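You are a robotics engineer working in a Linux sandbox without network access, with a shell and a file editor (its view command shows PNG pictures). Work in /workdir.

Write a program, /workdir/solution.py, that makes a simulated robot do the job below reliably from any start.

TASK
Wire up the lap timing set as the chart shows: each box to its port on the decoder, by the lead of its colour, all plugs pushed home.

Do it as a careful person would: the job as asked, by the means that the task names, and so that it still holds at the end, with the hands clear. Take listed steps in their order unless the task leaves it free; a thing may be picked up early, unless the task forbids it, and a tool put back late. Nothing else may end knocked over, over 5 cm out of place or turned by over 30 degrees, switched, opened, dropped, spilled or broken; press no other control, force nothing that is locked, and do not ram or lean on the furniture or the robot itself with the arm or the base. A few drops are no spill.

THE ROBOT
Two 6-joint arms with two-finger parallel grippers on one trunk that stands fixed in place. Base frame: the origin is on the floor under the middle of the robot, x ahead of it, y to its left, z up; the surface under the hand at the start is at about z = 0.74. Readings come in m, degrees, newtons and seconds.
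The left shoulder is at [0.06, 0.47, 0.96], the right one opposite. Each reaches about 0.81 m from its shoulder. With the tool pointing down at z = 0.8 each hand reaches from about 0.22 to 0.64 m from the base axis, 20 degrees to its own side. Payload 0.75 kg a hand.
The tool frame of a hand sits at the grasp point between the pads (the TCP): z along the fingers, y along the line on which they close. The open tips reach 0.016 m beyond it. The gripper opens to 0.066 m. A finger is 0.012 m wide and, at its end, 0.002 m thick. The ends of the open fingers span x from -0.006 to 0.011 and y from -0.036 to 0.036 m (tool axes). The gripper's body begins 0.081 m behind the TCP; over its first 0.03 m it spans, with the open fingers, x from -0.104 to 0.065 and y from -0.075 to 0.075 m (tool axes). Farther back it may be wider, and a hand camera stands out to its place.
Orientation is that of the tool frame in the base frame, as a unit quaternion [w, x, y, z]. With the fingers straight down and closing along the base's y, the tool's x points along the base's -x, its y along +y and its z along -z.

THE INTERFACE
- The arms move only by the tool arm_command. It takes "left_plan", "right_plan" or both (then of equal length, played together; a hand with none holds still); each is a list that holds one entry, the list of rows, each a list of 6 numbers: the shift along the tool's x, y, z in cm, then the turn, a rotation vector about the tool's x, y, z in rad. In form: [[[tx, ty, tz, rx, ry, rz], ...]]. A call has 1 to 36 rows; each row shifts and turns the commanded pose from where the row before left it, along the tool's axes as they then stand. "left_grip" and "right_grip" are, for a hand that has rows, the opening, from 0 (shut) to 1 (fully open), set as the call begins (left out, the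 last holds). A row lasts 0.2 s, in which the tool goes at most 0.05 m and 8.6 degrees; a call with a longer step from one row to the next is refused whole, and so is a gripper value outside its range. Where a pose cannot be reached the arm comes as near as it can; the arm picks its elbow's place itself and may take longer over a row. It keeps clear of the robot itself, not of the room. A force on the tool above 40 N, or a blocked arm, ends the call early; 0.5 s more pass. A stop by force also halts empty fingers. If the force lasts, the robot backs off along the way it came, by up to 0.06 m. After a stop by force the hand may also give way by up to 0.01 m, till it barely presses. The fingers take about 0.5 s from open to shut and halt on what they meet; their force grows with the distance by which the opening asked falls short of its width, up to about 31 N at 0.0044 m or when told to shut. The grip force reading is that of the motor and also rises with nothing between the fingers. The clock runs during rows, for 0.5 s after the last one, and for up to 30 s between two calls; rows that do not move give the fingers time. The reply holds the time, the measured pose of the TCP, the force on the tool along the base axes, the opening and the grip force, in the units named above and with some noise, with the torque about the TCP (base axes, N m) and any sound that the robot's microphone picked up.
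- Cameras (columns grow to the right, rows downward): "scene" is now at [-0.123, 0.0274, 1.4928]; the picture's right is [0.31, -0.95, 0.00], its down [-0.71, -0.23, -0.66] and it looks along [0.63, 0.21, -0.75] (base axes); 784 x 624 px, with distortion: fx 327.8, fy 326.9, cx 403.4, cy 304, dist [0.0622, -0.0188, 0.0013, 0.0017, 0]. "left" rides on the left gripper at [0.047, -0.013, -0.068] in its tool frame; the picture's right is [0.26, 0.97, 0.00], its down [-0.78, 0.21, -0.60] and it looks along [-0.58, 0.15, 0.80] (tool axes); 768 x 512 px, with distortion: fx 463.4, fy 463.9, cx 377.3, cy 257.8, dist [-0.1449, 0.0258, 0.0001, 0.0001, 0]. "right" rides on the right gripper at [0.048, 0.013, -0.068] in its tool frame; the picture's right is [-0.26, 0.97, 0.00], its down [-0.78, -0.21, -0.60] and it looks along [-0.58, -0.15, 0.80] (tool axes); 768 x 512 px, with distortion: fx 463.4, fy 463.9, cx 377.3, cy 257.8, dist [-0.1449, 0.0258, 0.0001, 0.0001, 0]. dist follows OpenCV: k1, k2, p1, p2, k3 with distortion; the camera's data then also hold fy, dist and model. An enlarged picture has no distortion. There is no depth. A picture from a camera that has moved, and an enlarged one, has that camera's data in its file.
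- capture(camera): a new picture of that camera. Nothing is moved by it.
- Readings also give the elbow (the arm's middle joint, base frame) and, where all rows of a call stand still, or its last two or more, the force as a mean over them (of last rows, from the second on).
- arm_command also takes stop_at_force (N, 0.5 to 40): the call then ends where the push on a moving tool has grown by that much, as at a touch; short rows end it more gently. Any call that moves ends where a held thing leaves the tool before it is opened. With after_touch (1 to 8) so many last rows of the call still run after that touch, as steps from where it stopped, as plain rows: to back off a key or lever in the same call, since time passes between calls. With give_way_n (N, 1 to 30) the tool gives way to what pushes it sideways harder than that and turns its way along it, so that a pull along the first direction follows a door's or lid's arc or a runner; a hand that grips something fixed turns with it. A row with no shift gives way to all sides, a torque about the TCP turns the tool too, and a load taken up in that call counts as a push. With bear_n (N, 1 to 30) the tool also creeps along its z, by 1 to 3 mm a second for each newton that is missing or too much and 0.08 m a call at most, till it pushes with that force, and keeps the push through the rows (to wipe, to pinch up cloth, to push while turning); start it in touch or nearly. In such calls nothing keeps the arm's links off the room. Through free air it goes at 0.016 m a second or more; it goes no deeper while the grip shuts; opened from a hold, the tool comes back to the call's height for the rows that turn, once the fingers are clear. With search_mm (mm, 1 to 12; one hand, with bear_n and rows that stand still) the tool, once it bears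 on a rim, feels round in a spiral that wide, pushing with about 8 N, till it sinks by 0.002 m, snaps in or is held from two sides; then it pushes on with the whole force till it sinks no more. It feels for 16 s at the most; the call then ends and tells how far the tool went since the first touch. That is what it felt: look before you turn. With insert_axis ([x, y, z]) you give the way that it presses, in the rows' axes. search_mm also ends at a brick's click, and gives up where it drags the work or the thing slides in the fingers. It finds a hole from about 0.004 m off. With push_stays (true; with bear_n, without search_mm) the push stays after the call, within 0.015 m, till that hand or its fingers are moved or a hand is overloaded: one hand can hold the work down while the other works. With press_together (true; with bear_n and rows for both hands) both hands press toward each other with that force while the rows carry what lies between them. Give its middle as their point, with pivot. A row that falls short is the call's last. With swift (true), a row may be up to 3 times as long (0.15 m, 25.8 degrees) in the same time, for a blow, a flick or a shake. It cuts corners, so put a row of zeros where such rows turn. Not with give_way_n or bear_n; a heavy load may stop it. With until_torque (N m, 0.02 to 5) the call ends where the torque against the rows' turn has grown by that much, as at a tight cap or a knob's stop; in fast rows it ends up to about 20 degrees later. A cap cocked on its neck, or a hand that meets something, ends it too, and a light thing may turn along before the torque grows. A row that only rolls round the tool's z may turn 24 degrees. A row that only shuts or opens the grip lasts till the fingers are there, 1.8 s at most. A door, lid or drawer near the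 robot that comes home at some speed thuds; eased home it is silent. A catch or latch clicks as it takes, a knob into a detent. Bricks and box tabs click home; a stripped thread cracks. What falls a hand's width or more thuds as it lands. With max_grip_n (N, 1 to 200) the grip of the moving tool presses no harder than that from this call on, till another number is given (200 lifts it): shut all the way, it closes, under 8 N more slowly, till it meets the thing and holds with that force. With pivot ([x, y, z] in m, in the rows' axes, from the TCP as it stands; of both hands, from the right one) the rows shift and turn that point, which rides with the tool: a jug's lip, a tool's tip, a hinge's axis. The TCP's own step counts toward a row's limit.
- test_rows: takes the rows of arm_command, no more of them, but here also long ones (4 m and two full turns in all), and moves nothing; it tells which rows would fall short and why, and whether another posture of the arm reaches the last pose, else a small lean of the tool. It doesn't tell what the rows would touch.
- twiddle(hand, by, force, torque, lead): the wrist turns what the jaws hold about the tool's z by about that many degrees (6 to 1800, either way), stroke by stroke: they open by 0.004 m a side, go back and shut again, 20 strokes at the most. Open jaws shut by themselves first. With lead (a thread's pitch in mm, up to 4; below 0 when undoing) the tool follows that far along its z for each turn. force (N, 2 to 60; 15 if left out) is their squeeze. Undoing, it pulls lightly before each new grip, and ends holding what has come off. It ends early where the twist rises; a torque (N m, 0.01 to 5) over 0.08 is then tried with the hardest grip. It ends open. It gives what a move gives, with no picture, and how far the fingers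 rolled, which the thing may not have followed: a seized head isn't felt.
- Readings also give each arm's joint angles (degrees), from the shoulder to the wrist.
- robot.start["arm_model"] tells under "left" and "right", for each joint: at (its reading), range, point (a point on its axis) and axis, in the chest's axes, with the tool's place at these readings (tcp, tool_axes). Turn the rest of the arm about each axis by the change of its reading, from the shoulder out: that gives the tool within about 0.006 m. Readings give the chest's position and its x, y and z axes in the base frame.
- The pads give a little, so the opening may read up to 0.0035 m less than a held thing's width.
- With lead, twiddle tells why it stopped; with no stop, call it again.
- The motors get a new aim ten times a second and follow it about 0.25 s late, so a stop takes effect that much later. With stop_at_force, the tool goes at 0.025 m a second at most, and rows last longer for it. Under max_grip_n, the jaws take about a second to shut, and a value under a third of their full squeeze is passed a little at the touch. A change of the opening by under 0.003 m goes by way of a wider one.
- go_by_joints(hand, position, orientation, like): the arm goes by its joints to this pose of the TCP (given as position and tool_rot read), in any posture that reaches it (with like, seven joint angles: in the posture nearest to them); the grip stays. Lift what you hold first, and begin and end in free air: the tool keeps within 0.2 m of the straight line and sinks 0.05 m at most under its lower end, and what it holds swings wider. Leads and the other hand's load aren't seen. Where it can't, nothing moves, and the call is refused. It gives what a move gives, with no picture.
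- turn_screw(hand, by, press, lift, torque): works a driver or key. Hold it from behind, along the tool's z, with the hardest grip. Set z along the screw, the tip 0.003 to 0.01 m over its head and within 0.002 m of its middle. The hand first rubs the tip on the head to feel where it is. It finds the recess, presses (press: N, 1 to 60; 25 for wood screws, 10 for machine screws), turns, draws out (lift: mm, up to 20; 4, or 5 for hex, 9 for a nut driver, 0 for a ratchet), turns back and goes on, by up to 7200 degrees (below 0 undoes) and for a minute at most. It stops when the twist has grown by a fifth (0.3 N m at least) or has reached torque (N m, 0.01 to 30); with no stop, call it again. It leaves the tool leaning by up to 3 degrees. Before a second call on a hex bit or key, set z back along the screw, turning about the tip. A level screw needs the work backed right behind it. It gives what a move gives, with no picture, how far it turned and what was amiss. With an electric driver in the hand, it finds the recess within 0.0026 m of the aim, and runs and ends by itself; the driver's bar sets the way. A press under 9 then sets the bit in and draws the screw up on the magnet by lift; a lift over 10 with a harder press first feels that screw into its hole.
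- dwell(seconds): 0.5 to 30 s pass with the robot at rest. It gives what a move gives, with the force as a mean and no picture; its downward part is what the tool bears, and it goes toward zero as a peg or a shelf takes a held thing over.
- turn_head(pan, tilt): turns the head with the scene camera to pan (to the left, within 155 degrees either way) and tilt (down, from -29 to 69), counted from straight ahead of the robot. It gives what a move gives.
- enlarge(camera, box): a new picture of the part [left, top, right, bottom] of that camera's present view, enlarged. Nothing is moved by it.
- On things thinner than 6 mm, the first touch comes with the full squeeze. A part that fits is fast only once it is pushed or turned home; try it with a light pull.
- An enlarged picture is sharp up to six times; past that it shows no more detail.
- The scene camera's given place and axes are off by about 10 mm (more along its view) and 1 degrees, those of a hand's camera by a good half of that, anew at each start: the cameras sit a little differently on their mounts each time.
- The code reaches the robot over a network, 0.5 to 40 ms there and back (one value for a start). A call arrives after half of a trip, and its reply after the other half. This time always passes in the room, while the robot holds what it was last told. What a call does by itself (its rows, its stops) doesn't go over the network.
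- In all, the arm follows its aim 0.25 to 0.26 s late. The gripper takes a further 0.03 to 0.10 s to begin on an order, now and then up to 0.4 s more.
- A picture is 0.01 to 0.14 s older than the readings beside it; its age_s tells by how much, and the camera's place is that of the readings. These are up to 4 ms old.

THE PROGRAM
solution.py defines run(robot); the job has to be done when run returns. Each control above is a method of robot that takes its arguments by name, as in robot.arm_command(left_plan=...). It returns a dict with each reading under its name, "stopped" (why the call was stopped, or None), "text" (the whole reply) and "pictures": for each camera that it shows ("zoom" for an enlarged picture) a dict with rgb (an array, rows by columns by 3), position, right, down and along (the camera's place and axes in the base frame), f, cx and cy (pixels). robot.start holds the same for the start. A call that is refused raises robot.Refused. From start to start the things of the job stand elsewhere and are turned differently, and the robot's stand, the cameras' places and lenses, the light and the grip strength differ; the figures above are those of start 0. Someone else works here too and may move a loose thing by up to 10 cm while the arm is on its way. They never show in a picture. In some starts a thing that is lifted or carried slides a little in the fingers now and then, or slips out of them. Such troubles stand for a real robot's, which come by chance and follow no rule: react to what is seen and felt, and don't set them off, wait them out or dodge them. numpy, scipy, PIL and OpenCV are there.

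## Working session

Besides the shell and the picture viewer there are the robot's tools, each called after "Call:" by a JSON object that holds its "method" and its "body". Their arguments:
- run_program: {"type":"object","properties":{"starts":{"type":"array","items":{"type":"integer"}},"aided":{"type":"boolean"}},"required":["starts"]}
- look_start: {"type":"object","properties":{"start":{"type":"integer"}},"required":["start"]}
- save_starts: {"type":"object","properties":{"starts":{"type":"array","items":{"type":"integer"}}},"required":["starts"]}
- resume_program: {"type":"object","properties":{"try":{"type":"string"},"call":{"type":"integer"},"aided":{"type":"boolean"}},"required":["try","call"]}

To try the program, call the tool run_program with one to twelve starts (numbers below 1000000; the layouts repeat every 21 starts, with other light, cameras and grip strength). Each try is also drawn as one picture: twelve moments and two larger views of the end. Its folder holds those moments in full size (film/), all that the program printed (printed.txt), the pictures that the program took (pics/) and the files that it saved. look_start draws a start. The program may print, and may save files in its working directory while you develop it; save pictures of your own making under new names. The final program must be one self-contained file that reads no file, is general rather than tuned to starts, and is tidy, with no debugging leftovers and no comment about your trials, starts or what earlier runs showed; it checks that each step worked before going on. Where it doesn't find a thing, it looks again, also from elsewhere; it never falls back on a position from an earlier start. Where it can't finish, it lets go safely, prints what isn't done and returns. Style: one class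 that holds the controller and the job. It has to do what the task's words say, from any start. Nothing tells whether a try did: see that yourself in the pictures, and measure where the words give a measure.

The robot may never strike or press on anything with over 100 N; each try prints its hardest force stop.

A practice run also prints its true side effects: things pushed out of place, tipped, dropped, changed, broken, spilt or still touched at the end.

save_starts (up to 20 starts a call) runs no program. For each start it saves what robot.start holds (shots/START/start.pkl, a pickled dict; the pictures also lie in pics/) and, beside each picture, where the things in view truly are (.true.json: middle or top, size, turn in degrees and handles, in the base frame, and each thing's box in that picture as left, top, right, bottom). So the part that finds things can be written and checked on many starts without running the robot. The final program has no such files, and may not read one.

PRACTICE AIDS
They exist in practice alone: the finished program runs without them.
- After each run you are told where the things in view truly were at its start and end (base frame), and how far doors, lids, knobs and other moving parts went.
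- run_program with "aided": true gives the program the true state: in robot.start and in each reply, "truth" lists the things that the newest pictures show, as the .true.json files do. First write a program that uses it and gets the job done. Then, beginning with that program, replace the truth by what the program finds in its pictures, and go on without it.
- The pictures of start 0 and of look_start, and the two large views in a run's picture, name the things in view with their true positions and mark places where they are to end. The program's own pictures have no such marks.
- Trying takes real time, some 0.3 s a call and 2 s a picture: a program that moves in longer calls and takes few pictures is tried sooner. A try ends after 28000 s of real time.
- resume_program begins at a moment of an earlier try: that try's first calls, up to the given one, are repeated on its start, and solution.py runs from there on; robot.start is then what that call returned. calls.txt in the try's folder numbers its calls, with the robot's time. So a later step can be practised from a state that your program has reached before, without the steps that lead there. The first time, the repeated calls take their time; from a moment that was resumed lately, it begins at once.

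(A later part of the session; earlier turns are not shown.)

```bash
cd /workdir && sed -n 1,330p p4.py
```

```text
    # ---- moving ----

    def joints_for(self, hand, pose, near):
        """The joint readings at which the tool truly has a pose; None where that is out of reach."""
        read = shifted(pose, *-self.state[FOOT[hand]]) @ inverse(twist(self.state[LOCAL[hand]]))
        joints = posture(self.chain[hand], read, near)
        return None if joints is None else joints - self.state[OFFSETS[hand]]

    def goal(self, hand, pose, near):
        """The joint readings for a pose, or for as near to its orientation as the wrist goes."""
        chain, joints = self.chain[hand], self.joints_for(hand, pose, near)
        if joints is None:
            raise Setback(f"the {hand} arm cannot reach {np.round(pose[:3, 3], 2)}")
        return place_tcp(chain, forward(chain, joints)[:3, 3], joints.clip(*(chain["limits"] + (0.02, -0.02)).T))

    def ease(self, hand, *poses, near=USUAL_JOINTS):
        """How far the arm stays from its limits on a short way through these poses; below zero if it cannot go it."""
        chain, least = self.chain[hand], np.inf
        if max(carry(inverse(self.rack()) @ pose, GRIPPER)[:, 0].max() for pose in poses) > -0.002:
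            return -1.0
        for index, pose in enumerate(poses):
            joints = self.joints_for(hand, pose, near)
            if joints is None or (carry(forward(chain, joints), GRIPPER)[:, ::2] < STAND).all(1).any():
                return -1.0
            change, near = joints - near, joints
            if abs(change[3] + change[5]) > 2.6 or index and np.abs(change).max() > 2.2:
                return -1.0
            least = min(least, margin(chain, joints))
        return least

    def send(self, hand, rows, **options):
        """One arm command. Returns why it fell short, if it did."""
        self.reading = self.robot.arm_command(**{hand + "_plan": [np.array(rows, float).tolist()]}, **options)
        trouble = self.reading["stopped"] or "out of reach" in self.reading["text"] and "fell short of its way"
        if trouble:
            self.command[hand], self.aim[hand] = self.tcp(hand), self.joints(hand)
        return trouble

    def grip(self, hand, gap):
        self.send(hand, np.zeros((3, 6)), **{hand + "_grip": gap / FULL_GAP})
        return self.reading[hand + "_finger_gap"]

    def rows_to(self, hand, aim, least=1):
        """Rows that take the arm's aim to other joint angles."""
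        self.aim[hand] = aim.clip(*(self.chain[hand]["limits"] + (0.005, -0.005)).T)
        pose, rows = forward(self.chain[hand], self.aim[hand]), []
        step = untwist(inverse(self.command[hand]) @ pose)
        for left in range(int(max(np.linalg.norm(step[:3]) / 0.14, np.linalg.norm(step[3:]) / 0.047)) + least, 0, -1):
            step = untwist(inverse(self.command[hand]) @ pose) / left
            self.command[hand] = self.command[hand] @ twist(step)
            rows.append(np.r_[100 * step[3:], step[:3]])
        return rows

    def drive(self, hand, goals, **options):
        """Leads the arm through joint goals.

        The aim runs ahead of each big joint by what sag and friction swallow; each move sharpens that guess."""
        joints, (sag, play) = self.joints(hand), self.friction[hand]
        lag, sense, rows = (self.aim[hand] - joints)[:3], np.zeros(3), []
        for goal in goals:
            for station in waypoints(self.chain[hand], joints, goal, 0.04 if self.held is None else 0.025):
                step, joints = (station - joints)[:3], station
                sense = np.where(np.abs(step) > 0.001, np.sign(step), sense)
                lag = np.where(np.abs(step) > 0.001, sag + play * sense, lag)
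                rows += self.rows_to(hand, station + np.r_[lag, 0, 0, 0])
        for first in range(0, len(rows), 35):
            trouble = self.send(hand, rows[first:first + 35] + [np.zeros(6)], **options)
            if trouble:
                raise Setback(f"the {hand} arm: {trouble}")
        surprise = ((self.aim[hand] - self.joints(hand))[:3] - sag - play * sense).clip(-0.015, 0.015) * np.abs(sense)
        sag += (0.9 if len(rows) > 3 else 0.55) * surprise
        play += (0.0 if len(rows) > 3 else 0.3) * surprise * sense
        sag[:] = sag.clip(USUAL_FRICTION[0] - 0.03, USUAL_FRICTION[0] + 0.03)
        play[:] = play.clip(0.4 * USUAL_FRICTION[1], 1.6 * USUAL_FRICTION[1])

    def move(self, hand, *poses, **options):
        """Takes the tool through true poses."""
        goals = [self.joints(hand)]
        for pose in poses:
            goals.append(self.goal(hand, pose, goals[-1]))
        self.drive(hand, goals[1:], **options)

    def correction(self, hand, pose, point, gain=1.0):
        """Joint angles that take a point of the tool from where it has got to on to where a pose has it,
        and the point's levers about the big joints."""
        joints = self.joints(hand)
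        wrist = self.goal(hand, pose, joints)[3:]
        tool = self.tool_pose(hand, joints + np.r_[0, 0, 0, wrist - self.aim[hand][3:]], np.eye(4), self.state)
        jacobian = forward(self.chain[hand], joints, True)[1][:, :3]
        lever = jacobian[3:] + np.cross(jacobian[:3].T, tool[:3, :3] @ point).T
        return np.r_[joints[:3] + gain * np.linalg.solve(lever, carry(pose, point) - carry(tool, point)), wrist], lever

    def settle(self, hand, pose, point, tolerance, tries):
        """Nudges the arm until a point of the tool is where a pose has it, within a tolerance for each axis."""
        for _ in range(tries):
            if (np.abs(carry(pose, point) - carry(self.tool(hand), point)) < tolerance).all():
                return
            self.drive(hand, [self.correction(hand, pose, point, 0.9)[0]])

    def cruising(self, pose):
        """The pose at the height for travel, and so far from the fronts that the hand may turn."""
        depth = carry(inverse(self.rack()), pose[:3, 3])[0]
        return shifted(pose, x=min(0, -0.08 - depth), z=max(0, CRUISE - pose[2, 3]))

    def fly(self, hand, pose, near=USUAL_JOINTS, **options):
        """Up, across and down to a pose, which is reached in the posture most like near."""
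        goal = self.goal(hand, pose, near)
        for last in (False, False, True):
            rise = self.goal(hand, self.cruising(self.tool(hand)), self.joints(hand))
            try:
                return self.drive(hand, [rise, self.goal(hand, self.cruising(pose), goal), goal], **options)
            except Setback:
                if last or self.reading["stopped"]:
                    raise

    def park(self, hand):
        """Takes the hand out of the head camera's view and sets its wrist and its commanded pose right."""
        outward, chain = OUTWARD[hand], self.chain[hand]
        pose = pose_of(tool_axes(0.35 * outward, TILT), np.multiply(PARK, (1, outward, 1)))
        joints = posture(chain, pose, USUAL_JOINTS)
        with suppress(Setback):
            self.drive(hand, [place_tcp(chain, self.cruising(self.tool(hand))[:3, 3], self.joints(hand)), joints])
        with suppress(self.robot.Refused):
            turned = Rotation.from_matrix(pose[:3, :3]).as_quat(scalar_first=True)
            self.reading = self.robot.go_by_joints(hand=hand, position=pose[:3, 3].tolist(), orientation=turned.tolist(),
                                                   like=np.insert(np.degrees(joints), 2, 0).tolist())
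            self.command[hand], self.aim[hand] = (self.tcp(hand), self.joints(hand)) if self.reading["stopped"] else (pose, joints)

    # ---- looking ----

    def look(self, hand):
        view = self.make_view(hand, self.robot.capture(camera=hand)["pictures"][hand])
        if self.fingers_seen[hand] < 2 and view["gap"] > 0.02:
            self.register_fingers(view)
        view["marks"] = self.register(view)
        return view

    def aim_head(self, pan, tilt):
        self.reading = self.robot.turn_head(pan=pan, tilt=tilt)
        self.head = self.make_view("scene", self.robot.capture(camera="scene")["pictures"]["scene"])

    def survey(self):
        """Three enlarged pictures from the head that cover the table and the fronts."""
        self.overview = []
        for middle in (0.0, 0.36, -0.36):
            y = self.state[RACK][1] + middle
            corners = np.array([(x, y + side, z) for x, z in ((0.23, 0.74), (0.60, 0.83)) for side in (-0.2, 0.2)])
            pixels = project(self.head, carry(inverse(self.head["pose"]), corners))
            size = np.array(self.head["rgb"].shape[1::-1])
            half = size * (np.ptp(pixels, axis=0) / size).max() / 2
            centre = ((pixels.min(0) + pixels.max(0)) / 2).clip(half, size - half)
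            box = np.r_[centre - half, centre + half].astype(int).tolist()
            view = self.make_view("scene", self.robot.enlarge(camera="scene", box=box)["pictures"]["zoom"])
            view["middle"], view["marks"] = (0.38, y), self.register(view)
            self.overview.append(view)

    def scout(self):
        """Pictures of the whole table from the hands."""
        views = []
        for hand, outward in OUTWARD.items():
            for x, y in ((0.42, 0.42), (0.42, 0.24), (0.40, 0.06), (0.28, 0.06), (0.28, 0.24), (0.34, 0.55)):
                with suppress(Setback):
                    self.fly(hand, pose_of(tool_axes(0, TILT), (x, outward * y, 0.95)), **{hand + "_grip": 1.0})
                    views.append(dict(self.look(hand), middle=(x + 0.03, outward * y)))
            self.park(hand)
        return views

    def calibrate(self, hand):
        """Shows the hand's camera the labels from many sides; tells whether it has seen enough."""
        outward, good = OUTWARD[hand], 0
        for x, y, z, yaw, tilt in ((-0.09, 0.20, 0.10, 0, 45), (-0.12, 0.08, 0.13, 0, 62), (-0.12, 0.30, 0.13, 15, 62),
                                   (-0.10, 0.24, 0.09, -35, 55), (-0.10, 0.16, 0.09, 20, 50), (-0.06, 0.34, 0.05, 10, 42),
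                                   (-0.06, 0.10, 0.05, -10, 42)):
            pose = self.rack() @ pose_of(tool_axes(np.radians(outward * yaw), np.radians(tilt)), (x, outward * y, z))
            if self.ease(hand, pose) > 0.03 and (good or z > 0.08):
                with suppress(Setback):
                    self.drive(hand, [self.goal(hand, pose, USUAL_JOINTS)], **{hand + "_grip": 0.45})
                    good += self.look(hand)["marks"] > 0
        self.park(hand)
        return good >= 3 and self.fingers_seen[hand] > 0

    def loose_plugs(self, views):
        """The plugs that are seen lying, as many of each colour as it has open ports."""
        wanted = [colour for colour, _ in self.open_ports]
        colours = [colour for colour in LEADS if colour in wanted]
        found = distinct([plug for view in views for plug in self.find_plugs(view, colours, view["middle"], (0.18, 0.21))])
        return [plug for colour in colours for plug in [plug for plug in found if plug["colour"] == colour][:wanted.count(colour)]]

    def spot_plug(self, view, plug, reach):
        """The plug as a hand's picture shows it, within reach of where it was thought to lie."""
        colour, to_camera, options = plug["colour"], inverse(self.camera_pose(view)), []
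        for found in self.find_plugs(view, [colour], plug["pose"][:3, 3], (reach, reach))[:4]:
            shift, share = fit_plug(view, to_camera @ found["pose"], colour, ON_TABLE, 14)
            pose = found["pose"] @ twist(shift)
            if share > 0.3:
                merit = found["score"] + share - 6 * distance(pose, plug["pose"]) + 0.2 * pose[:3, 0] @ plug["pose"][:3, 0]
                options.append((merit, dict(plug, pose=pose)))
        if not options:
            raise Setback("the plug is not where it was seen")
        return max(options, key=lambda option: option[0])[1]

    def measure_held(self, hand, colour):
        """Takes a picture of the held plug and updates its pose in the hand. Tells whether the plug sits well,
        and whether a cable lies over it."""
        self.check_held(hand, colour)
        view = self.look(hand)
        to_camera = inverse(self.camera_in_tool(hand, self.state))
        shift, share = max((fit_plug(view, to_camera @ self.held, colour, IN_HAND, reach) for reach in (20, 50)),
                           key=lambda fit: fit[1])
        hooked = len(overlaid(view, to_camera @ self.held @ twist(shift * (share > 0.4)), colour)) > 1
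        if share > 0.5:
            self.held = self.held @ twist(shift - shift.clip(-FIT_NOISE, FIT_NOISE))
        return share > 0.5, hooked

    def check_held(self, hand, colour):
        if self.reading[hand + "_finger_gap"] < BODIES[colour][1] - 0.005:
            self.held = None
            raise Setback("the plug has slipped out of the fingers")

    # ---- planning ----

    def seat(self, port, roll=0.0, gap=0.0):
        """A plug's pose when it is home in a port, or this far short of it."""
        colour, side = port
        return self.rack() @ pose_of(turn((roll, 0, 0)), (-BODY_LENGTH / 2 - gap, LEADS[colour][side], 0))

    def level(self, plug):
        """A lying plug's pose without its pitch, and on the table unless it clearly lies higher."""
        pose = self.lying(plug["colour"], *plug["pose"][:2, 3], yaw_of(plug["pose"]))
        return shifted(pose, z=max(0, plug["pose"][2, 3] - pose[2, 3] - 0.001))

    def choose_roll(self, hand, port, grasp):
        """The easiest roll of the hand about a plug that goes into a port, as (cost, roll); None if there is none."""
        options = []
        for roll in np.radians((0,) if port[0] == "blue" else (0, 10, -10, 20, -20)):
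            gate = LEADS[port[0]]["pin"][0] + GATE
            ease = self.ease(hand, self.seat(port, roll) @ grasp, self.seat(port, roll, gate) @ grasp)
            if ease > 0.05:
                options.append((0.15 * abs(roll) + max(0, 0.2 - ease), roll))
            if ease > 0.2:
                break
        return min(options, default=None)

    def choose_skew(self, hand, plug, style=USUAL_STYLE, least=0.04):
        """The easiest turn of the hand against a lying plug, as (cost, skew); None if there is none.
        The plug follows it as the fingers shut."""
        (tilt, flip, near), options = style, []
        for skew in np.radians((0, 7, -7, 14, -14, 22, -22, 30, -30, 38, -38)):
            tool = self.level(plug) @ grasp_of(plug["colour"], tilt, -0.002, flip + skew)
            ease = self.ease(hand, tool, shifted(tool, z=HOVER), near=near)
            if ease > least:
                options.append((0.3 * abs(skew) + max(0, 0.14 - ease), flip + skew))
            if ease > 0.14:
                break
        return min(options, default=None)

    def shade(self, port, pose):
        """How likely the cable from a port, once it is plugged, will lie along a plug with this pose."""
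        depth, aside = -(inverse(self.seat(port)) @ pose)[:2, 3]
        return np.exp(-0.5 * (aside / (0.014 + 0.12 * depth)) ** 2) * np.interp(depth, (0.10, 0.18), (1.0, 0.4))

    def pairings(self, plugs):
        """Which plug may go to which port. The left plug of a lead takes the left port, so that no loop forms."""
        pairs = []
        for plug in plugs:
            ports = sorted((port for port in self.open_ports if port[0] == plug["colour"]), key=lambda port: LEADS[port[0]][port[1]])
            for other in plugs:
                if other["colour"] == plug["colour"] and other is not plug:
                    ahead = plug["pose"][:3, 0] + other["pose"][:3, 0] + (0.3, 0, 0)
                    ports = [ports[int(np.cross(ahead, (plug["pose"] - other["pose"])[:3, 3])[2] > 0)]]
            pairs += [(plug, port) for port in ports if self.setbacks[port] < PATIENCE]
        return pairs

    def choose_job(self, plugs):
        """The next plug, its port and the hand that takes it there; no hand if it has to be set aside first."""
        jobs = []
        for plug, port in self.pairings(plugs):
            way = (self.seat(port) - plug["pose"])[1, 3]
            cost, cover = abs(way) + 0.2 * self.setbacks[port], 0.0
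            for other in plugs:
                across = (other["pose"] - plug["pose"])[1, 3]
                if other["colour"] == plug["colour"] and across * way > 0 and abs(way) > abs(across):
                    cost += 0.4
                if other is not plug:
                    cover += 0.7 * self.shade(port, other["pose"])
            takers = [(cost + cover + roll[0] + skew[0], plug, port, hand) for hand in HANDS
                      for roll in [self.choose_roll(hand, port, grasp_of(port[0]))] if roll
                      for skew in [self.choose_skew(hand, plug)] if skew]
            jobs += takers
            if not takers or any(self.shade(other, plug["pose"]) > 0.5 for other in self.open_ports if other != port):
                jobs.append((cost + 0.55, plug, port, None))
        return min(jobs, key=lambda job: job[0])[1:] if jobs else None

    def clutter(self, pose, colour):
        """How much of any lead the head has seen around a place on the table."""
        view = min(self.overview, key=lambda view: abs(view["middle"][1] - pose[1, 3]))
        points = np.insert(patch((-0.04, tip_of(colour) + 0.005), (-0.022, 0.022)), 2, 0, axis=1)
        return paint_at(view, inverse(self.camera_pose(view)) @ pose, points, LEADS).mean()

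    def choose_spot(self, pose, port, holds):
        """Where to lay the plug that has this pose, and by which of the holds: each is a hand, its joint angles and its
        pose in the plug's frame. The spot is clear, and if it can be, one from which the plug may go to its port."""
        colour, yaw = port[0], yaw_of(pose)
        spots = [self.lying(colour, self.state[RACK][0] - back, pose[1, 3] + aside, turned)
                 for back in (0.07, 0.10, 0.13, 0.16) for aside in np.arange(-0.42, 0.43, 0.03)
                 for turned in (-0.5, 0.0, 0.5) + ((yaw / 2, yaw) if abs(yaw) > 1.2 else ())]

        def cost(spot):
            way = np.linalg.norm((spot - pose)[:2, 3])
            return (max(way, 0.2 - 2.5 * way) + 0.5 * distance(spot, self.seat(port)) + 2 * self.clutter(spot, colour)
                    + 0.15 * sum(self.shade(other, spot) for other in self.open_ports if other != port)
                    + 0.08 * abs(yaw_of(spot)) + 0.05 * abs(yaw_of(spot) - yaw))
        spots.sort(key=cost)
        takers = [hand for hand in HANDS if self.choose_roll(hand, port, grasp_of(colour))]

        def takeable(spot):
            tools = [shifted(spot @ grasp_of(colour, skew=skew), -0.008, aside) for skew in (-0.1, 0.1) for aside in (-0.012, 0.012)]
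            return any(all(self.ease(taker, tool) > 0.05 for tool in tools) for taker in takers)
        for spot in chain_of(filter(takeable, spots), spots):
            for hold in holds:
                hand, near, grasp = hold
                if self.ease(hand, shifted(spot @ grasp, z=0.03), spot @ grasp, near=near) > 0.04:
                    return spot, hold
        raise Setback("there is no place to lay the plug")

    def choose_mover(self, plug, port):
        """The hand and the style of grasp that can set a plug aside."""
        options = []
        for hand in HANDS:
```

```bash
cd /workdir && sed -n 330,630p p4.py; cat dev.py; cat devsol.py
```

```text
        for hand in HANDS:
            for style in STYLES:
                tilt, flip, near = style
                if skew := self.choose_skew(hand, plug, style):
                    joints = self.joints_for(hand, self.level(plug) @ grasp_of(port[0], tilt, skew=skew[1]), near)
                    options.append((skew[0] + 0.1 * (TILT - tilt), (hand, joints, grasp_of(port[0], tilt, skew=flip)), style))
        options.sort(key=lambda option: option[0])
        chosen = self.choose_spot(plug["pose"], port, [hold for _, hold, _ in options])[1]
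        return next((hold[0], style) for _, hold, style in options if hold is chosen)

    # ---- taking and laying plugs ----

    def grasp(self, hand, plug, style, along):
        """The tool's pose for taking a lying plug, and the order for the fingers' opening."""
        skew = self.choose_skew(hand, plug, style, least=0.0)
        if not skew:
            raise Setback(f"the plug lies out of the {hand} hand's reach")
        gap = (BODIES[plug["colour"]][0] + 0.014 * abs(np.sin(skew[1]))) / abs(np.cos(skew[1])) + 0.011
        return self.level(plug) @ grasp_of(plug["colour"], style[0], along, skew[1]), {hand + "_grip": gap / FULL_GAP}

    def pick(self, hand, plug, style=USUAL_STYLE):
        """Homes in on a lying plug, grasps it where no cable is in the way, and lifts it."""
        colour = plug["colour"]
        tool, opening = self.grasp(hand, plug, style, -0.002)
        self.fly(hand, shifted(tool, z=HOVER), style[2], **opening)
        plug = self.spot_plug(self.look(hand), plug, 0.025)
        tool, opening = self.grasp(hand, plug, style, -0.002)
        self.move(hand, shifted(tool, z=CLOSE_LOOK), **opening)
        view = self.look(hand)
        plug = self.spot_plug(view, plug, 0.015)
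        to_camera = inverse(self.camera_pose(view)) @ plug["pose"]
        along = min((-0.002, -0.005, 0.001, -0.008),
                    key=lambda along: round(flanks(view, to_camera, (along - 0.012, along + 0.006)).sum() / 0.003))
        tool, opening = self.grasp(hand, plug, style, along)
        self.move(hand, shifted(tool, z=0.014), **opening)
        self.settle(hand, shifted(tool, z=0.014), FINGERTIPS, (0.002, 0.002, 0.005), 2)
        firm = self.shut_on(hand, colour, tool)
        if not firm:
            self.send(hand, np.zeros((2, 6)), **opening)
            if not self.shut_on(hand, colour, shifted(tool, z=0.0035)):
                raise Setback("the fingers do not shut on the plug alone")
        tool = self.tool(hand)
        self.held = between_pads(inverse(tool) @ self.level(plug))
        self.lift(hand, colour, (overlaid(view, to_camera, colour) > along + 0.004).sum() > 1)
        sitting, hooked = self.measure_held(hand, colour)
        if hooked:
            self.shed(hand)
            sitting, hooked = self.measure_held(hand, colour)
        if hooked or not sitting or not firm:
            raise Setback("a cable hangs on the plug" if hooked else "the plug does not sit well in the fingers")

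    def shut_on(self, hand, colour, tool):
        """Shuts the fingers at a pose; tells whether what they hold is as wide as the plug."""
        self.move(hand, tool)
        self.settle(hand, tool, FINGERTIPS, (0.003, 0.003, 0.0015), 3)
        return abs(self.grip(hand, 0.0) - BODIES[colour][0] + 0.0013) < 0.0016

    def lift(self, hand, colour, covered):
        """Lifts the grasped plug; if it is covered, it is first drawn out from under the cable."""
        tool = shifted(self.tool(hand), z=0.004)
        back = (tool @ self.held)[:3, 0] * (-1, -1, 0) * (tip_of(colour) + 0.02) * covered
        way = next(([tool, shifted(tool, *share * back)] for share in (1.0, 0.7, 0.4)
                    if covered and self.ease(hand, shifted(tool, *share * back), near=self.joints(hand)) > 0), [tool])
        self.move(hand, *way, shifted(way[-1], z=HOVER))

    def shed(self, hand):
        """Dips the held plug's tip and draws it back, so that what hangs on it slides off."""
        tool = self.cruising(self.tool(hand))
        plug = tool @ self.held
        dipped = pose_of(turn(0.45 * plug[:3, 1]) @ tool[:3, :3], tool[:3, 3] - 0.08 * plug[:3, 0] * (1, 1, 0))
        if self.ease(hand, dipped, near=self.joints(hand)) > -0.2:
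            self.move(hand, tool, dipped, pose_of(tool[:3, :3], dipped[:3, 3]))

    def set_aside(self, hand, port):
        """Lays the held plug on a clear spot, drawing it forward so that its cable trails behind."""
        self.check_held(hand, port[0])
        near = self.joints(hand)
        spot, _ = self.choose_spot(self.tool(hand) @ self.held, port, [(hand, near, inverse(self.held))])
        tool = shifted(spot @ inverse(self.held), z=0.001)
        behind = shifted(tool, *spot[:3, 0] * -0.04 + 0.03 * UP)
        self.fly(hand, behind if self.ease(hand, behind, tool, near=near) > 0 else shifted(tool, z=0.03), near)
        self.move(hand, shifted(tool, z=0.008))
        self.settle(hand, tool, FINGERTIPS, (0.006, 0.006, 0.002), 2)
        self.let_go(hand)

    def let_go(self, hand):
        """Opens the fingers and draws them back along themselves."""
        self.held = None
        self.grip(hand, 0.027)
        tool = self.tool(hand)
        self.move(hand, shifted(tool, *-0.03 * tool[:3, 2] + 0.01 * UP))

    # ---- plugging in ----

    def offering(self, port, roll, place):
        """The tool's pose that has the held plug's tip at a place, counted from a port's mouth in the rack's axes."""
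        return shifted(self.seat(port, roll, LEADS[port[0]]["pin"][0]), *self.rack()[:3, :3] @ place) @ inverse(self.held)

    def tip(self, hand, port):
        """Where the held plug's tip is, counted likewise."""
        return carry(inverse(self.seat(port)) @ self.tool(hand) @ self.held, (tip_of(port[0]), 0, 0)) - (BODY_LENGTH / 2, 0, 0)

    def press(self, hand, port, roll, place, force):
        """Leads the tip a short step on to a place, and lets it lean with a force (N). Returns where it has got to.

        The arm is ten times stiffer along itself than across, so the force is made joint by joint."""
        goal, lever = self.correction(hand, self.offering(port, roll, place), carry(self.held, (tip_of(port[0]), 0, 0)))
        sag, play = self.friction[hand]
        lag = sag + play * ((goal - self.joints(hand))[:3] / 0.001).clip(-1, 1) + (self.rack()[:3, :3] @ force) @ lever / STIFFNESS
        self.send(hand, self.rows_to(hand, goal + np.r_[lag, 0, 0, 0], least=2) + [np.zeros(6)])
        self.check_held(hand, port[0])
        return self.tip(hand, port)

    def feel(self, hand, port, roll, height):
        """Wipes the tip lightly across the port. Returns the depth at which it met the front, or None if it did not catch."""
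        outward, point = OUTWARD[hand], carry(self.held, (tip_of(port[0]), 0, 0))
        aside = 0.0012 * outward
        self.move(hand, self.offering(port, roll, (-0.010, aside, height)))
        for depth, tries in ((-0.0065, 1), (-0.0035, 3)):
            self.settle(hand, self.offering(port, roll, (depth, aside, height)), point, (0.0018, 0.002, 0.0013), tries)
        tip = self.press(hand, port, roll, (0, aside, height), (3, 0, 0))
        touch, aside = tip[0], tip[1]
        for step in range(8):
            before, aside = tip, outward * (min(outward * tip[1], outward * aside) - 0.0012)
            tip = self.press(hand, port, roll, (tip[0] + 0.001, aside, height), (6, -1.8 * outward, 0))
            if step == 0 and abs(tip[1]) > 0.0015:
                touch = tip[0]
            if tip[0] - touch > 0.001 or outward * (before[1] - tip[1]) < 0.0004 and abs(tip[1]) < 0.0025:
                return touch
            if outward * tip[1] < -0.0035:
                break
        return None

    def push_home(self, hand, port, roll, touch):
        """Pushes the plug on, harder where it sticks, and eases off again; tells whether it has snapped home."""
        pin, tip, force, snapped = LEADS[port[0]]["pin"][0], self.tip(hand, port), 9, False
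        for _ in range(40):
            before, step = tip, 0.002 if touch + 0.002 < tip[0] < pin - 0.014 else 0.001
            tip = self.press(hand, port, roll, tip + (step, 0, 0), (force, 0, 0))
            snapped = "snap" in self.reading.get("heard", "")
            force += 3 * (tip[0] - before[0] < 0.0005)
            if snapped or force > (24 if touch + 0.0015 < tip[0] < pin - 0.002 else 15):
                break
        if snapped:
            tip = self.press(hand, port, roll, tip + (0.0005, 0, 0), (12, 0, 0))
        self.press(hand, port, roll, tip, (0, 0, 0))
        return snapped

    def withdraw(self, hand, port, roll):
        """Draws the held plug straight out of a port."""
        tip = self.tip(hand, port)
        for _ in range(20):
            if tip[0] < 0:
                break
            tip = self.press(hand, port, roll, tip - (0.0025, 0, 0), (-6 * (tip[0] > 0.005), 0, 0))
        self.move(hand, self.offering(port, roll, (-0.010, *tip[1:])), self.offering(port, roll, (-GATE, 0, 0.012)))

    def plug_in(self, hand, port):
        """Carries the held plug to a port and pushes it home."""
        easiest = self.choose_roll(hand, port, inverse(self.held))
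        if not easiest:
            raise Setback(f"the {hand} hand cannot bring the plug to its port")
        roll = easiest[1]
        self.fly(hand, self.offering(port, roll, (-GATE, 0, 0.012)))
        for height in (0.0003, 0.0003, -0.002, 0.0025, -0.0035, 0.004):
            if self.measure_held(hand, port[0])[1]:
                raise Setback("a cable hangs on the plug")
            if carry(inverse(self.held), FINGER)[:, 0].max() > BODY_LENGTH / 2 - 0.0015:
                raise Setback("the plug has slid in the fingers")
            touch = self.feel(hand, port, roll, height)
            if touch is not None and self.push_home(hand, port, roll, touch):
                self.open_ports.remove(port)
                return self.let_go(hand)
            self.withdraw(hand, port, roll)
        raise Setback("the plug does not go into its port")

    # ---- checking the ports ----

    def shortfall(self, hand, port):
        """Looks at a port from above. Returns how far the plug in it is from home; None if there is no plug."""
        colour, pin = port[0], LEADS[port[0]]["pin"][0]
        tool = shifted(self.seat(port) @ grasp_of(colour, along=-0.008), z=0.045)
        if distance(self.tool(hand), tool) > 0.2:
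            self.fly(hand, tool, **{hand + "_grip": 0.6})
        else:
            self.move(hand, tool, **{hand + "_grip": 0.6})
        view = self.look(hand)
        seat = inverse(self.camera_pose(view)) @ self.seat(port)
        merit, gap = max((shoulder(view, seat @ pose_of(at=(-gap, aside, 0)), colour), gap)
                         for gap in np.arange(-0.002, pin, 0.00025) for aside in (-0.001, 0, 0.001))
        return gap if merit > 0.5 else None

    def reseat(self, hand, port, roll, gap):
        """Takes hold of a plug that sticks in its port and pushes it home."""
        plug = self.seat(port, roll, gap)
        tool = plug @ grasp_of(port[0], along=-0.004)
        above = shifted(tool, *-0.02 * tool[:3, 2])
        self.move(hand, above, **{hand + "_grip": 0.028 / FULL_GAP})
        self.settle(hand, above, FINGERTIPS, (0.003, 0.002, 0.003), 2)
        self.move(hand, tool)
        self.settle(hand, tool, FINGERTIPS, (0.002, 0.001, 0.002), 3)
        self.grip(hand, 0.0)
        self.held = between_pads(inverse(self.tool(hand)) @ plug)
        try:
            self.push_home(hand, port, roll, 0.0)
        finally:
            self.let_go(hand)

    def inspect(self):
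        """Looks at every port closely, pushes home what is not, and notes which ports are still open."""
        rolls = {port: {hand: roll for hand in HANDS if (roll := self.choose_roll(hand, port, grasp_of(port[0])))} for port in PORTS}
        for hand in HANDS:
            ports = [port for port in PORTS if rolls[port] and min(rolls[port], key=rolls[port].get) == hand]
            for port in sorted(ports, key=lambda port: -OUTWARD[hand] * LEADS[port[0]][port[1]]):
                with suppress(Setback):
                    gap = self.shortfall(hand, port)
                    if gap is not None and gap > HOME:
                        self.reseat(hand, port, rolls[port][hand][1], gap)
                        gap = self.shortfall(hand, port)
                    self.open_ports = [other for other in self.open_ports if other != port]
                    if gap is None or gap > 2 * HOME:
                        self.open_ports.append(port)
            self.park(hand)

    # ---- the job ----

    def prepare(self):
        """Finds the rack and calibrates the cameras and the arms on it."""
        for hand in HANDS:
            self.park(hand)
        for pan, tilt in ((0.0, 48.0), (10.0, 42.0), (-10.0, 54.0)):
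            self.aim_head(pan, tilt)
            self.survey()
            if any(view["marks"] for view in self.overview):
                break
        else:
            raise Setback("the decoder is not to be seen")
        for hand in HANDS:
            if not (self.calibrate(hand) or self.calibrate(hand)):
                raise Setback(f"the {hand} camera does not make out the labels")

    def work(self, plug, port, hand):
        """Takes one plug to its port, or sets it aside. Whatever happens, the hand ends empty and parked."""
        try:
            if hand:
                self.pick(hand, plug)
                self.plug_in(hand, port)
            else:
                self.setbacks[port] += 1
                hand, style = self.choose_mover(plug, port)
                self.pick(hand, plug, style)
                self.set_aside(hand, port)
        except Setback as setback:
            print(f"{port[0]} lead, {port[1]} end: {setback}")
            self.setbacks[port] += 1
            if hand:
                self.give_up(hand, port)
        if hand:
            self.park(hand)

    def give_up(self, hand, port):
        """Lays down what the hand still holds, and opens it."""
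        for _ in range(2):
            with suppress(Setback):
                if self.held is not None:
                    return self.set_aside(hand, port)
        with suppress(Setback):
            self.let_go(hand)

    def wire(self):
        """Goes on plugging as long as a port is open and a plug for it is to be found."""
        while self.open_ports:
            self.survey()
            job = self.choose_job(self.loose_plugs(self.overview)) or self.choose_job(self.loose_plugs(self.scout()))
            if not job:
                return
            self.work(*job)

    def run(self):
        try:
            self.prepare()
            for _ in range(3):
                self.wire()
                self.inspect()
                if not self.open_ports:
                    break
        except Setback as setback:
            print(f"Stopping: {setback}")
        for colour, side in self.open_ports:
            print(f"Not done: the {colour} lead is not plugged home in the {side}.")


def run(robot):
    Wirer(robot).run()
"""Development wrapper: logs calls, keeps views, prints short traces."""
import pickle, time, traceback
import numpy as np, cv2
SRC=''.join(open('/workdir/'+f).read() for f in('p1.py','p3.py','p4.py'))
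exec(compile(SRC,'core','exec'))
np.set_printoptions(precision=1,suppress=True,linewidth=200)
_print=print
class Spy:
    def __init__(s,r,log,start=None): s.r=r; s.start=start or r.start; s.Refused=r.Refused; s.n=0; s.log=log; s.truth=None
    def __getattr__(s,name):
        def f(**kw):
            try: rep=getattr(s.r,name)(**kw)
            except s.Refused as e:
                s.n+=1; s.log.append(dict(n=s.n,call=name,kw=kw,rep={'text':'REFUSED '+str(e)})); s.owner.t('REFUSED',name,e); s.owner.events.append('refused'); raise
            s.n+=1
            if rep.get('truth'): s.truth=rep['truth']
            s.log.append(dict(n=s.n,call=name,kw=kw,rep={k:v for k,v in rep.items() if k!='pictures'}))
            return rep
        return f
class Dev(Wirer):
    def __init__(s,robot,resume=None):
        s.log=[]; s.lines=open('trace.txt','w'); s.views=[]; s.brief=[]; s.events=[]
        snap=pickle.load(open('/workdir/runs/%s/snap%03d.pkl'%resume,'rb')) if resume else None
        super().__init__(Spy(robot,s.log,snap and snap['start'])); s.robot.owner=s
        if snap:
            s.__dict__.update(snap['dict']); s.robot.n=resume[1]; s.resumed=True
        global print
        print=lambda *a,**k:(s.t('PRINT',*a),None if 'file' in k or ' end: ' in str(a[0]) else _print(*a),s.events.append(str(a[0]).split(': ')[-1][:38].replace('the ','').replace(' ','_')))
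    def t(s,*a): _print(s.robot.n,*a,file=s.lines,flush=True)
    def snap(s):
        d={k:v for k,v in s.__dict__.items() if k not in('robot','log','lines','views','overview','words','details','brief','events','head')}
        d['head']={k:v for k,v in s.head.items() if k not in('paint','grey')}
        d['reading']={k:v for k,v in s.reading.items() if k!='pictures'}
        pickle.dump(dict(dict=d,start={k:v for k,v in s.robot.start.items() if k!='pictures'}),open('snap%03d.pkl'%s.robot.n,'wb'))
    def survey(s):
        s.snap(); super().survey()
    def make_view(s,camera,picture):
        v=super().make_view(camera,picture)
        s.views.append(dict(n=s.robot.n,camera=camera,meta={k:x for k,x in picture.items() if k!='rgb'},reading={k:x for k,x in s.reading.items() if k not in('pictures','truth')},state=s.state.copy(),cov=s.cov.copy(),held=s.held,open=list(s.open_ports),truth=s.robot.truth,mount=dict(s.mount)))
        cv2.imwrite(f'v{s.robot.n:03d}.jpg',picture['rgb'][...,::-1],[1,96]); return v
    def look(s,hand):
        v=super().look(hand); s.t('  look marks',v['marks']); return v
    def send(s,hand,rows,**o):
        r=super().send(hand,rows,**o)
        if r: s.t('    TROUBLE',r); s.events.append('stop')
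        if s.reading.get('heard'): s.t('    heard',s.reading['heard'])
        return r
    def drive(s,hand,goals,**o):
        q0=s.joints(hand); fr=s.friction[hand].copy()
        try: super().drive(hand,goals,**o)
        finally:
            q=s.joints(hand); ch=s.chain[hand]; A,B=forward(ch,q),forward(ch,goals[-1])
            s.log[-1].update(hand=hand,q0=q0,goals=goals,q=q,aim=s.aim[hand].copy(),fr=fr)
            s.t('    drive',hand[0],np.round(B[:3,3]*1000).astype(int),'err',(A-B)[:3,3]*1000,'rot %.1f'%np.degrees(np.linalg.norm(untwist(inverse(B)@A)[:3])),'q',np.round(np.degrees(q)).astype(int),'dq',np.degrees(q-goals[-1])[3:],'F',s.reading[hand+'_wrist_force'],s.reading['stopped'] or '')
    def spot_plug(s,view,plug,reach):
        p=super().spot_plug(view,plug,reach); s.t('  spot',p['pose'][:3,3]*1000,'yaw %.0f pitch %.0f'%(np.degrees(yaw_of(p['pose'])),np.degrees(np.arcsin(p['pose'][2,0]))),s.true(p['colour'],p['pose'])); return p
    def true(s,c,pose):
        T=[t for t in s.robot.truth or [] if t['name']==c+' plug']
        if not T: return ''
        cen=carry(pose,((LEADS[c]['pin'][0]-.01)/2,0,0)); t=min(T,key=lambda t:np.linalg.norm(cen-t['centre']))
        return 'TRUTH err %s yaw %.0f tilt %s'%((cen-t['centre'])*1000,(t['yaw']+270)%360-180,t.get('tilt'))
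    def measure_held(s,hand,colour):
        b=s.held; r=super().measure_held(hand,colour); d=untwist(inverse(b)@s.held)
        s.t('  held sitting,hooked',r,np.degrees(d[:3]),d[3:]*1000,'gap',s.reading[hand+'_finger_gap'],s.true(colour,s.tool(hand)@s.held))
        if r[1]: s.events.append('hook')
        return r
    def grip(s,hand,gap):
        g=super().grip(hand,gap); s.t('  grip',gap,g); return g
    def press(s,hand,port,roll,place,force):
        tip=super().press(hand,port,roll,place,force)
        s.t('      press',np.array(place)*1000,force,'->',tip*1000,'F',s.reading[hand+'_wrist_force']); return tip
    def feel(s,hand,port,roll,height):
        r=super().feel(hand,port,roll,height); s.t('  FEEL h',height*1000,'roll %.0f'%np.degrees(roll),r and round(r*1000,1))
        if r is None: s.events.append('nocatch')
        return r
    def push_home(s,hand,port,roll,touch):
        ok=super().push_home(hand,port,roll,touch); s.t('  PUSH',ok,s.tip(hand,port)*1000)
        if not ok: s.events.append('miss')
        return ok
    def lift(s,hand,colour,covered):
        if covered: s.t('  COVERED'); s.events.append('covered')
        super().lift(hand,colour,covered)
    def shortfall(s,hand,port):
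        g=super().shortfall(hand,port); s.t('  SHORTFALL',port,hand,g and round(g*1000,1)); s.gaps.append('-' if g is None else '%.1f'%(g*1000)); return g
    def reseat(s,*a): s.brief.append('RESEAT'); super().reseat(*a)
    def scout(s): s.brief.append('SCOUT'); s.t('SCOUT'); return super().scout()
    def inspect(s):
        s.snap(); s.t('INSPECT'); s.gaps=[]; s.events=[]; n=s.robot.n; super().inspect(); s.brief.append(f"{n}:gaps[{' '.join(s.gaps)}]{''.join('+'+e for e in s.events)}")
    def loose_plugs(s,views):
        P=super().loose_plugs(views); s.t('SURVEY',[v['marks'] for v in views],' '.join('%s(%d,%d,%d|%.1f)'%(p['colour'][0],*(p['pose'][:2,3]*1000),np.degrees(yaw_of(p['pose'])),p['score']) for p in sorted(P,key=lambda p:-p['pose'][1,3]))); return P
    def choose_mover(s,plug,port):
        r=super().choose_mover(plug,port); s.t('MOVER',r[0],np.degrees(r[1][:2]),np.degrees(r[1][2])); return r
    def choose_spot(s,pose,port,holds):
        r=super().choose_spot(pose,port,holds); s.t('  SPOT',r[0][:2,3]*1000,round(np.degrees(yaw_of(r[0])))); return r
    def work(s,plug,port,hand):
        s.events=[]; n=s.robot.n; s.t('JOB',port,hand,plug['pose'][:2,3]*1000,round(np.degrees(yaw_of(plug['pose']))))
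        super().work(plug,port,hand); s.brief.append(f"{n}:{port[0][0]}{port[1][0]}{(hand or 'shift')[0].upper()}{'!' if hand and port in s.open_ports else ''}{''.join('+'+e for e in s.events)}")
        if s.robot.n>s.limit: raise RuntimeError('too many calls')
    limit=900; resumed=False
    def prepare(s):
        if s.resumed: return
        super().prepare(); s.t('RACK',s.state[:3]*1000,np.degrees(s.state[3]),s.fingers_seen,[np.degrees(s.state[OFFSETS[h]]) for h in HANDS])
        if s.events: s.brief.append('prep+'+'+'.join(s.events))
    def go(s,what=None):
        t0=time.process_time()
        try: (what or Dev.run)(s)
        except Exception: _print(traceback.format_exc()[-700:]); s.t(traceback.format_exc())
        finally:
            _print(' '.join(s.brief),'| calls',s.robot.n,'cpu %.0f'%(time.process_time()-t0),'t',s.reading.get('time_s')); s.t('BRIEF',' '.join(s.brief))
            pickle.dump(dict(log=s.log,views=s.views,start={k:v for k,v in s.robot.start.items()},state=s.state),open('log.pkl','wb'))
import sys; sys.path.insert(0,'/workdir')
import dev
def run(robot): dev.Dev(robot).go()
```

```bash
cd /workdir && cat top.py && cat fake.py && cat rp.py && cat k8.py && cat tr.sh && ls runs | tail -20 && for i in 2 3 4 5 6 7 8 9; do grep BRIEF runs/018_start$i/trace.txt; done
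```

```text
# top-down mosaic of a survey: python3 top.py cols run:n ...  (n = call number of the SURVEY line)
from rp import *
import sys
from mont import mont
def top(w,V,n,z=.743):
    x,y=np.meshgrid(np.arange(.58,.2,-.001),np.arange(.52,-.52,-.001),indexing='ij'); G=np.stack([x,y,np.full_like(x,z)],-1); im=np.zeros(x.shape+(3,),np.uint8)
    for k in(n,n-1,n-2):
        v=V(k); px=project(v,carry(inverse(w.camera_pose(v)),G)); m=within(v,px); im[m]=sample(v['rgb'],px)[m]
    im=im[...,::-1].astype(float); return (255*np.clip(im/np.percentile(im,99.5),0,1)**.8).astype(np.uint8)
if __name__=='__main__':
    ims=[]; last=None
    for a in sys.argv[2:]:
        if ':' in a: name,a=a.split(':'); w,V=replay(name)
        im=top(w,V,int(a)); cv2.putText(im,f'{name}:{a}',(5,372),0,.8,(255,0,255),2); ims.append(im)
    mont(ims,'view/a.png',int(sys.argv[1]),800)
from t3 import *
exec(open('p1.py').read()+open('p3.py').read()+open('p4.py').read())
w=new(0); w.state,w.cov=pickle.load(open('w0.pkl','rb'))
for h in HANDS:
    for p in w.open_ports: print(h,p,w.choose_roll(h,p,grasp_of(p[0])))
w.overview=[]
for n,m in((2,0),(1,.36),(3,-.36)):
    v=V(w,'009_start0',n); v['middle']=(.38,m); w.overview.append(v)
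t=time.time(); P=w.loose_plugs(w.overview); print(len(P),time.time()-t); j=w.choose_job(P); print(j,time.time()-t)
for p,port in w.pairings(P):
    t=time.time(); r=w.choose_mover(p,port); print(port,p['pose'][:2,3],r[0],r[1][:2],time.time()-t)
# replay helper: w,V=replay('10_0'); v=V(n) sets state as it was before view n
from t3 import *
np.set_printoptions(precision=2,suppress=True,linewidth=200)
def replay(name):
    r_,s_=name.split('_'); d=f'runs/{int(r_):03d}_start{s_}'; D=pickle.load(open(d+'/log.pkl','rb')); r=R(); r.start=D['start']; w=Wirer(r); w.D=D
    w.views={v['n']:v for v in D['views']}
    def V(n,reg=False):
        m=w.views[n]; w.reading=m['reading']; w.state=m['state'].copy(); w.cov=m['cov'].copy(); w.held=m['held']; w.open_ports=list(m['open']); w.truth=m['truth']; w.mount=dict(m.get('mount',w.mount))
        v=w.make_view(m['camera'],dict(m['meta'],rgb=np.ascontiguousarray(cv2.imread(f'{d}/v{n:03d}.jpg')[...,::-1])))
        if reg: v['marks']=w.register(v)
        return v
    return w,V
from rp import *
import sys
def fit2(view, to_camera, colour, spread, reach):
    (body, *others), shift, share = plug_parts(colour), np.zeros(6), np.zeros(4)
    for stage, span in enumerate((reach, reach, 10, 6, 5, 3, 2)):
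        pose, rgb = to_camera @ twist(shift), view["rgb"] if stage >= 4 else None
        traces = [contour(view, pose, body, view["fingers"])]
        if len(traces[0][0]) < 8: return shift, np.zeros(4)
        edges = [edge_offsets(*traces[0][1:], span, rgb, view["paint"][colour])]
        for part in others if stage >= 4 else ():
            trace = contour(view, pose, part, view["fingers"] + [hull_of(view, pose, body)])
            if len(trace[0]):
                traces.append(trace); edges.append(edge_offsets(*trace[1:], span, rgb))
        points, pixels, normals = (np.concatenate(column) for column in zip(*traces))
        offsets, clear = (np.concatenate(column) for column in zip(*edges))
        if clear.sum() < 8: return shift, np.zeros(4)
        def predict(values):
            return np.sum((project(view, carry(to_camera @ twist(values), points)) - pixels) * normals, axis=1)[clear]
        noise = np.full(clear.sum(), 0.6 if stage >= 4 else 1 + span / 4)
        freedom = np.multiply(spread, 1 if stage >= 3 else (1, 0.2, 1, 1, 1, 0.3))
        shift, _, misfit = fuse(predict, offsets[clear, None], noise, np.zeros(6), np.diag(freedom ** 2), shift, rounds=1)
        soft=np.zeros(len(clear)); soft[clear]=1/(1+(misfit/1.5)**2); nb=len(traces[0][0])
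        clear[clear] = misfit < 2.5
        share = np.array([clear[:nb].mean(),clear.mean(),soft.mean(),soft[nb:].mean() if len(soft)>nb else 0])
    return shift, share
def true_of(d,pose):
    c=d['colour']; cen=carry(pose,((LEADS[c]['pin'][0]-.01)/2,0,0)); t=min(d['truth'],key=lambda t:np.linalg.norm(cen-t['centre']))
    yaw=np.radians(t['yaw']+90); sg=np.sign(np.cos(yaw-yaw_of(pose)))
    return t,(t['tilt']-90)*sg,(cen-t['centre'])*1000
if __name__=='__main__':
    D=pickle.load(open('ds.pkl','rb')); last=None; R_=[]; t0=time.time()
    for d in D:
        if d['kind']!='hand' or not d['truth']: continue
        if d['name']!=last: w,V=replay(d['name']); last=d['name']
        v=V(d['n']); hand=v['camera']; held=w.held; tool=w.tool(hand); tc=inverse(w.camera_in_tool(hand,w.state))
        pad=carry(inverse(held),(0.002,0,0.010)); res=[]
        for p in (0,-15,15,-30,30):
            h=held@pose_of(at=pad)@twist((0,-np.radians(p),0,0,0,0))@pose_of(at=-pad)
            s,q=fit2(v,tc@h,d['colour'],IN_HAND,25); P=tool@h@twist(s); res.append((np.degrees(np.arcsin(P[2,0])),*q))
        t,tp,e=true_of(d,tool@held); R_.append((d['name'],d['n'],d['colour'],tp,np.array(res)))
    pickle.dump(R_,open('k8.pkl','wb')); print(len(R_),time.time()-t0)
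#!/bin/bash
# tr.sh 18_4 from to [pattern to drop]
r=$(printf "%03d" ${1%_*}); awk -v a=$2 -v b=$3 '$1+0>=a && $1+0<=b' runs/${r}_start${1#*_}/trace.txt | grep -v "look marks${4:+\|$4}" | sed 's/np.int64//; s/np\.//g; s/stopped in row [0-9]* ([a-z ]*): //; s/(the readings.*//; s/  */ /g; s/ dq \[[^]]*\]//; s/sitting,hooked//' | cut -c1-150
009_start9
010_start0
010_start1
011_start1
012_start1
013_start1
014_start1
015_start1
016_start0
016_start1
017_start0
018_start2
018_start3
018_start4
018_start5
018_start6
018_start7
018_start8
018_start9
019_start4
544 BRIEF 44:ydL!+stop+held_thing_left_tool;_comm 61:bbR 94:ydL 130:wdR 163:rdL 195:rbL 224:ybL 263:bdS 284:bdL 318:gdS 337:gbR 368:wbR 401:gdR RESEAT 432:gaps[0.3 1.5 0.0 0.0 - -0.2 -0.2 -0.2 -0.5 0.0 -0.5]+miss 473:rdL RESEAT 504:gaps[0.0 2.3 0.0 0.0 -0.2 -0.2 0.0 -0.2 -0.5 0.0 -0.2]+miss
691 BRIEF 46:bbR 73:ydL+miss+miss 186:ybL 222:rdL 253:rbL 281:gbR 315:wbR 346:wdR 385:gdR+stop 425:bdR!+covered+nocatch+miss+stop+stop+miss+stop+stop+miss+nocatch+nocatch+plug_does_not_go_into_its_port+stop+stop 543:bdR!+plug_is_not_where_it_was_seen 554:bdR!+plug_is_not_where_it_was_seen 565:bdR!+plug_is_not_where_it_was_seen 574:bdR!+plug_is_not_where_it_was_seen 583:bdR!+plug_is_not_where_it_was_seen 592:bdR!+plug_is_not_where_it_was_seen 603:bdR!+plug_is_not_where_it_was_seen 614:bdR!+plug_does_not_sit_well_in_fing 638:bdR 667:gaps[-0.2 -0.8 0.0 -0.8 -0.8 0.0 0.3 0.5 0.3 0.7]
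926 BRIEF 44:bbR 75:ydL 113:ybL!+miss+stop+miss+stop+miss+stop+stop+miss+nocatch+stop+miss+plug_does_not_go_into_its_port 265:ybL 301:rbL 330:rdL 359:gbS 378:bdS 397:wdL!+stop+force_on_tool_passed_its_limit 412:wbR 445:bdL 478:wdR+nocatch+nocatch+stop+stop 530:gdR!+covered+stop+stop+stop+miss+stop+stop+stop+stop+stop+stop+stop+stop+force_on_tool_passed_its_limit 595:gbR 625:gdR!+stop+stop+stop+miss+stop+stop+stop+force_on_tool_passed_its_limit+stop 688:gdR!+stop+stop+miss+stop+stop+stop+stop+miss+nocatch+stop+stop+stop+miss+nocatch+miss+plug_does_not_go_into_its_port 809:gdR!+stop+stop+stop+miss+stop+stop+stop+stop+stop+miss+stop+stop+stop+stop+miss+stop+force_on_tool_passed_its_limit
695 BRIEF 44:bbR 72:ybL 106:gbR 135:gdR 166:ydL 206:wbR 238:wdR+stop+stop+stop+miss+miss 328:bdR!+stop+held_thing_left_tool;_comm 345:rdL 376:rbL 407:bdR!+plug_is_not_where_it_was_seen 416:bdS+plug_is_not_where_it_was_seen 427:bdR!+plug_is_not_where_it_was_seen 438:bdR!+stop+plug_does_not_sit_well_in_fing 462:bdR!+plug_is_not_where_it_was_seen 471:bdR!+plug_is_not_where_it_was_seen 480:bdR!+stop+force_on_tool_passed_its_limit 493:bdR!+stop+force_on_tool_passed_its_limit SCOUT RESEAT RESEAT 533:gaps[0.0 -0.2 0.0 -0.2 1.3 0.5 0.3 -0.2 2.3 0.3 0.0 -]+stop+miss+miss SCOUT 616:gaps[-0.2 -0.2 0.0 -0.2 0.7 0.3 -0.2 0.3 0.0 -] SCOUT 671:gaps[0.0 0.0 0.0 -0.2 0.7 0.3 -0.2 0.5 0.0 -]
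404 BRIEF 44:gbR 73:ydL 108:ybL 145:bbR 175:wbR 206:bdL 236:wdR 268:gdR+stop 300:rdL 332:rbL!+hook+hook+a_cable_hangs_on_plug 353:rbL 380:gaps[0.3 0.0 0.3 0.5 -0.2 0.0 0.0 -0.5 0.0 -0.2]
428 BRIEF 46:bbR 76:ydL 116:gdR 147:gbR 177:wbR 208:bdR+nocatch+stop+nocatch 269:wdR 306:rdL 336:rbL 370:ybL 404:gaps[-0.2 0.0 0.0 0.0 0.0 -0.5 0.5 -0.2 -0.2 -0.2]
709 BRIEF 42:bbR 70:ydL 105:gbR 136:gdR 171:wbR 203:rdL 234:rbL 264:ybL 299:bdR+miss 351:wdR!+hook+hook+a_cable_hangs_on_plug 375:wdR!+hook+hook+a_cable_hangs_on_plug 399:wdR!+stop+stop+miss+stop+force_on_tool_passed_its_limit+stop+stop+stop+stop 444:wdR 477:gaps[-0.2 -0.5 0.5 -0.2 - 0.0 0.0 -0.5 0.3 0.0] 504:bdR!+plug_is_not_where_it_was_seen 513:bdR!+plug_is_not_where_it_was_seen 524:bdR!+plug_is_not_where_it_was_seen 533:bdR!+plug_is_not_where_it_was_seen 544:bdR!+plug_is_not_where_it_was_seen 553:bdR!+plug_is_not_where_it_was_seen 562:bdR!+plug_is_not_where_it_was_seen 571:bdR!+plug_is_not_where_it_was_seen 582:bdR!+plug_is_not_where_it_was_seen 593:bdR!+plug_is_not_where_it_was_seen SCOUT 630:gaps[-0.2 -0.2 0.5 -0.2 - 0.0 0.0 -0.5 0.3 0.3] SCOUT 685:gaps[-0.2 -0.5 0.5 -0.2 - 0.0 0.0 -0.5 0.3 0.0]
459 BRIEF 42:rdL 74:rbL 103:bdR+stop 137:bbR 171:ybL+nocatch 221:ydL 258:wdS 281:wdR 317:gdR 351:gbR 382:wbR!+hook+plug_does_not_sit_well_in_fing 405:wbR 435:gaps[0.0 0.0 0.3 0.3 -0.2 0.7 0.3 -0.2 0.3 0.5]
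```

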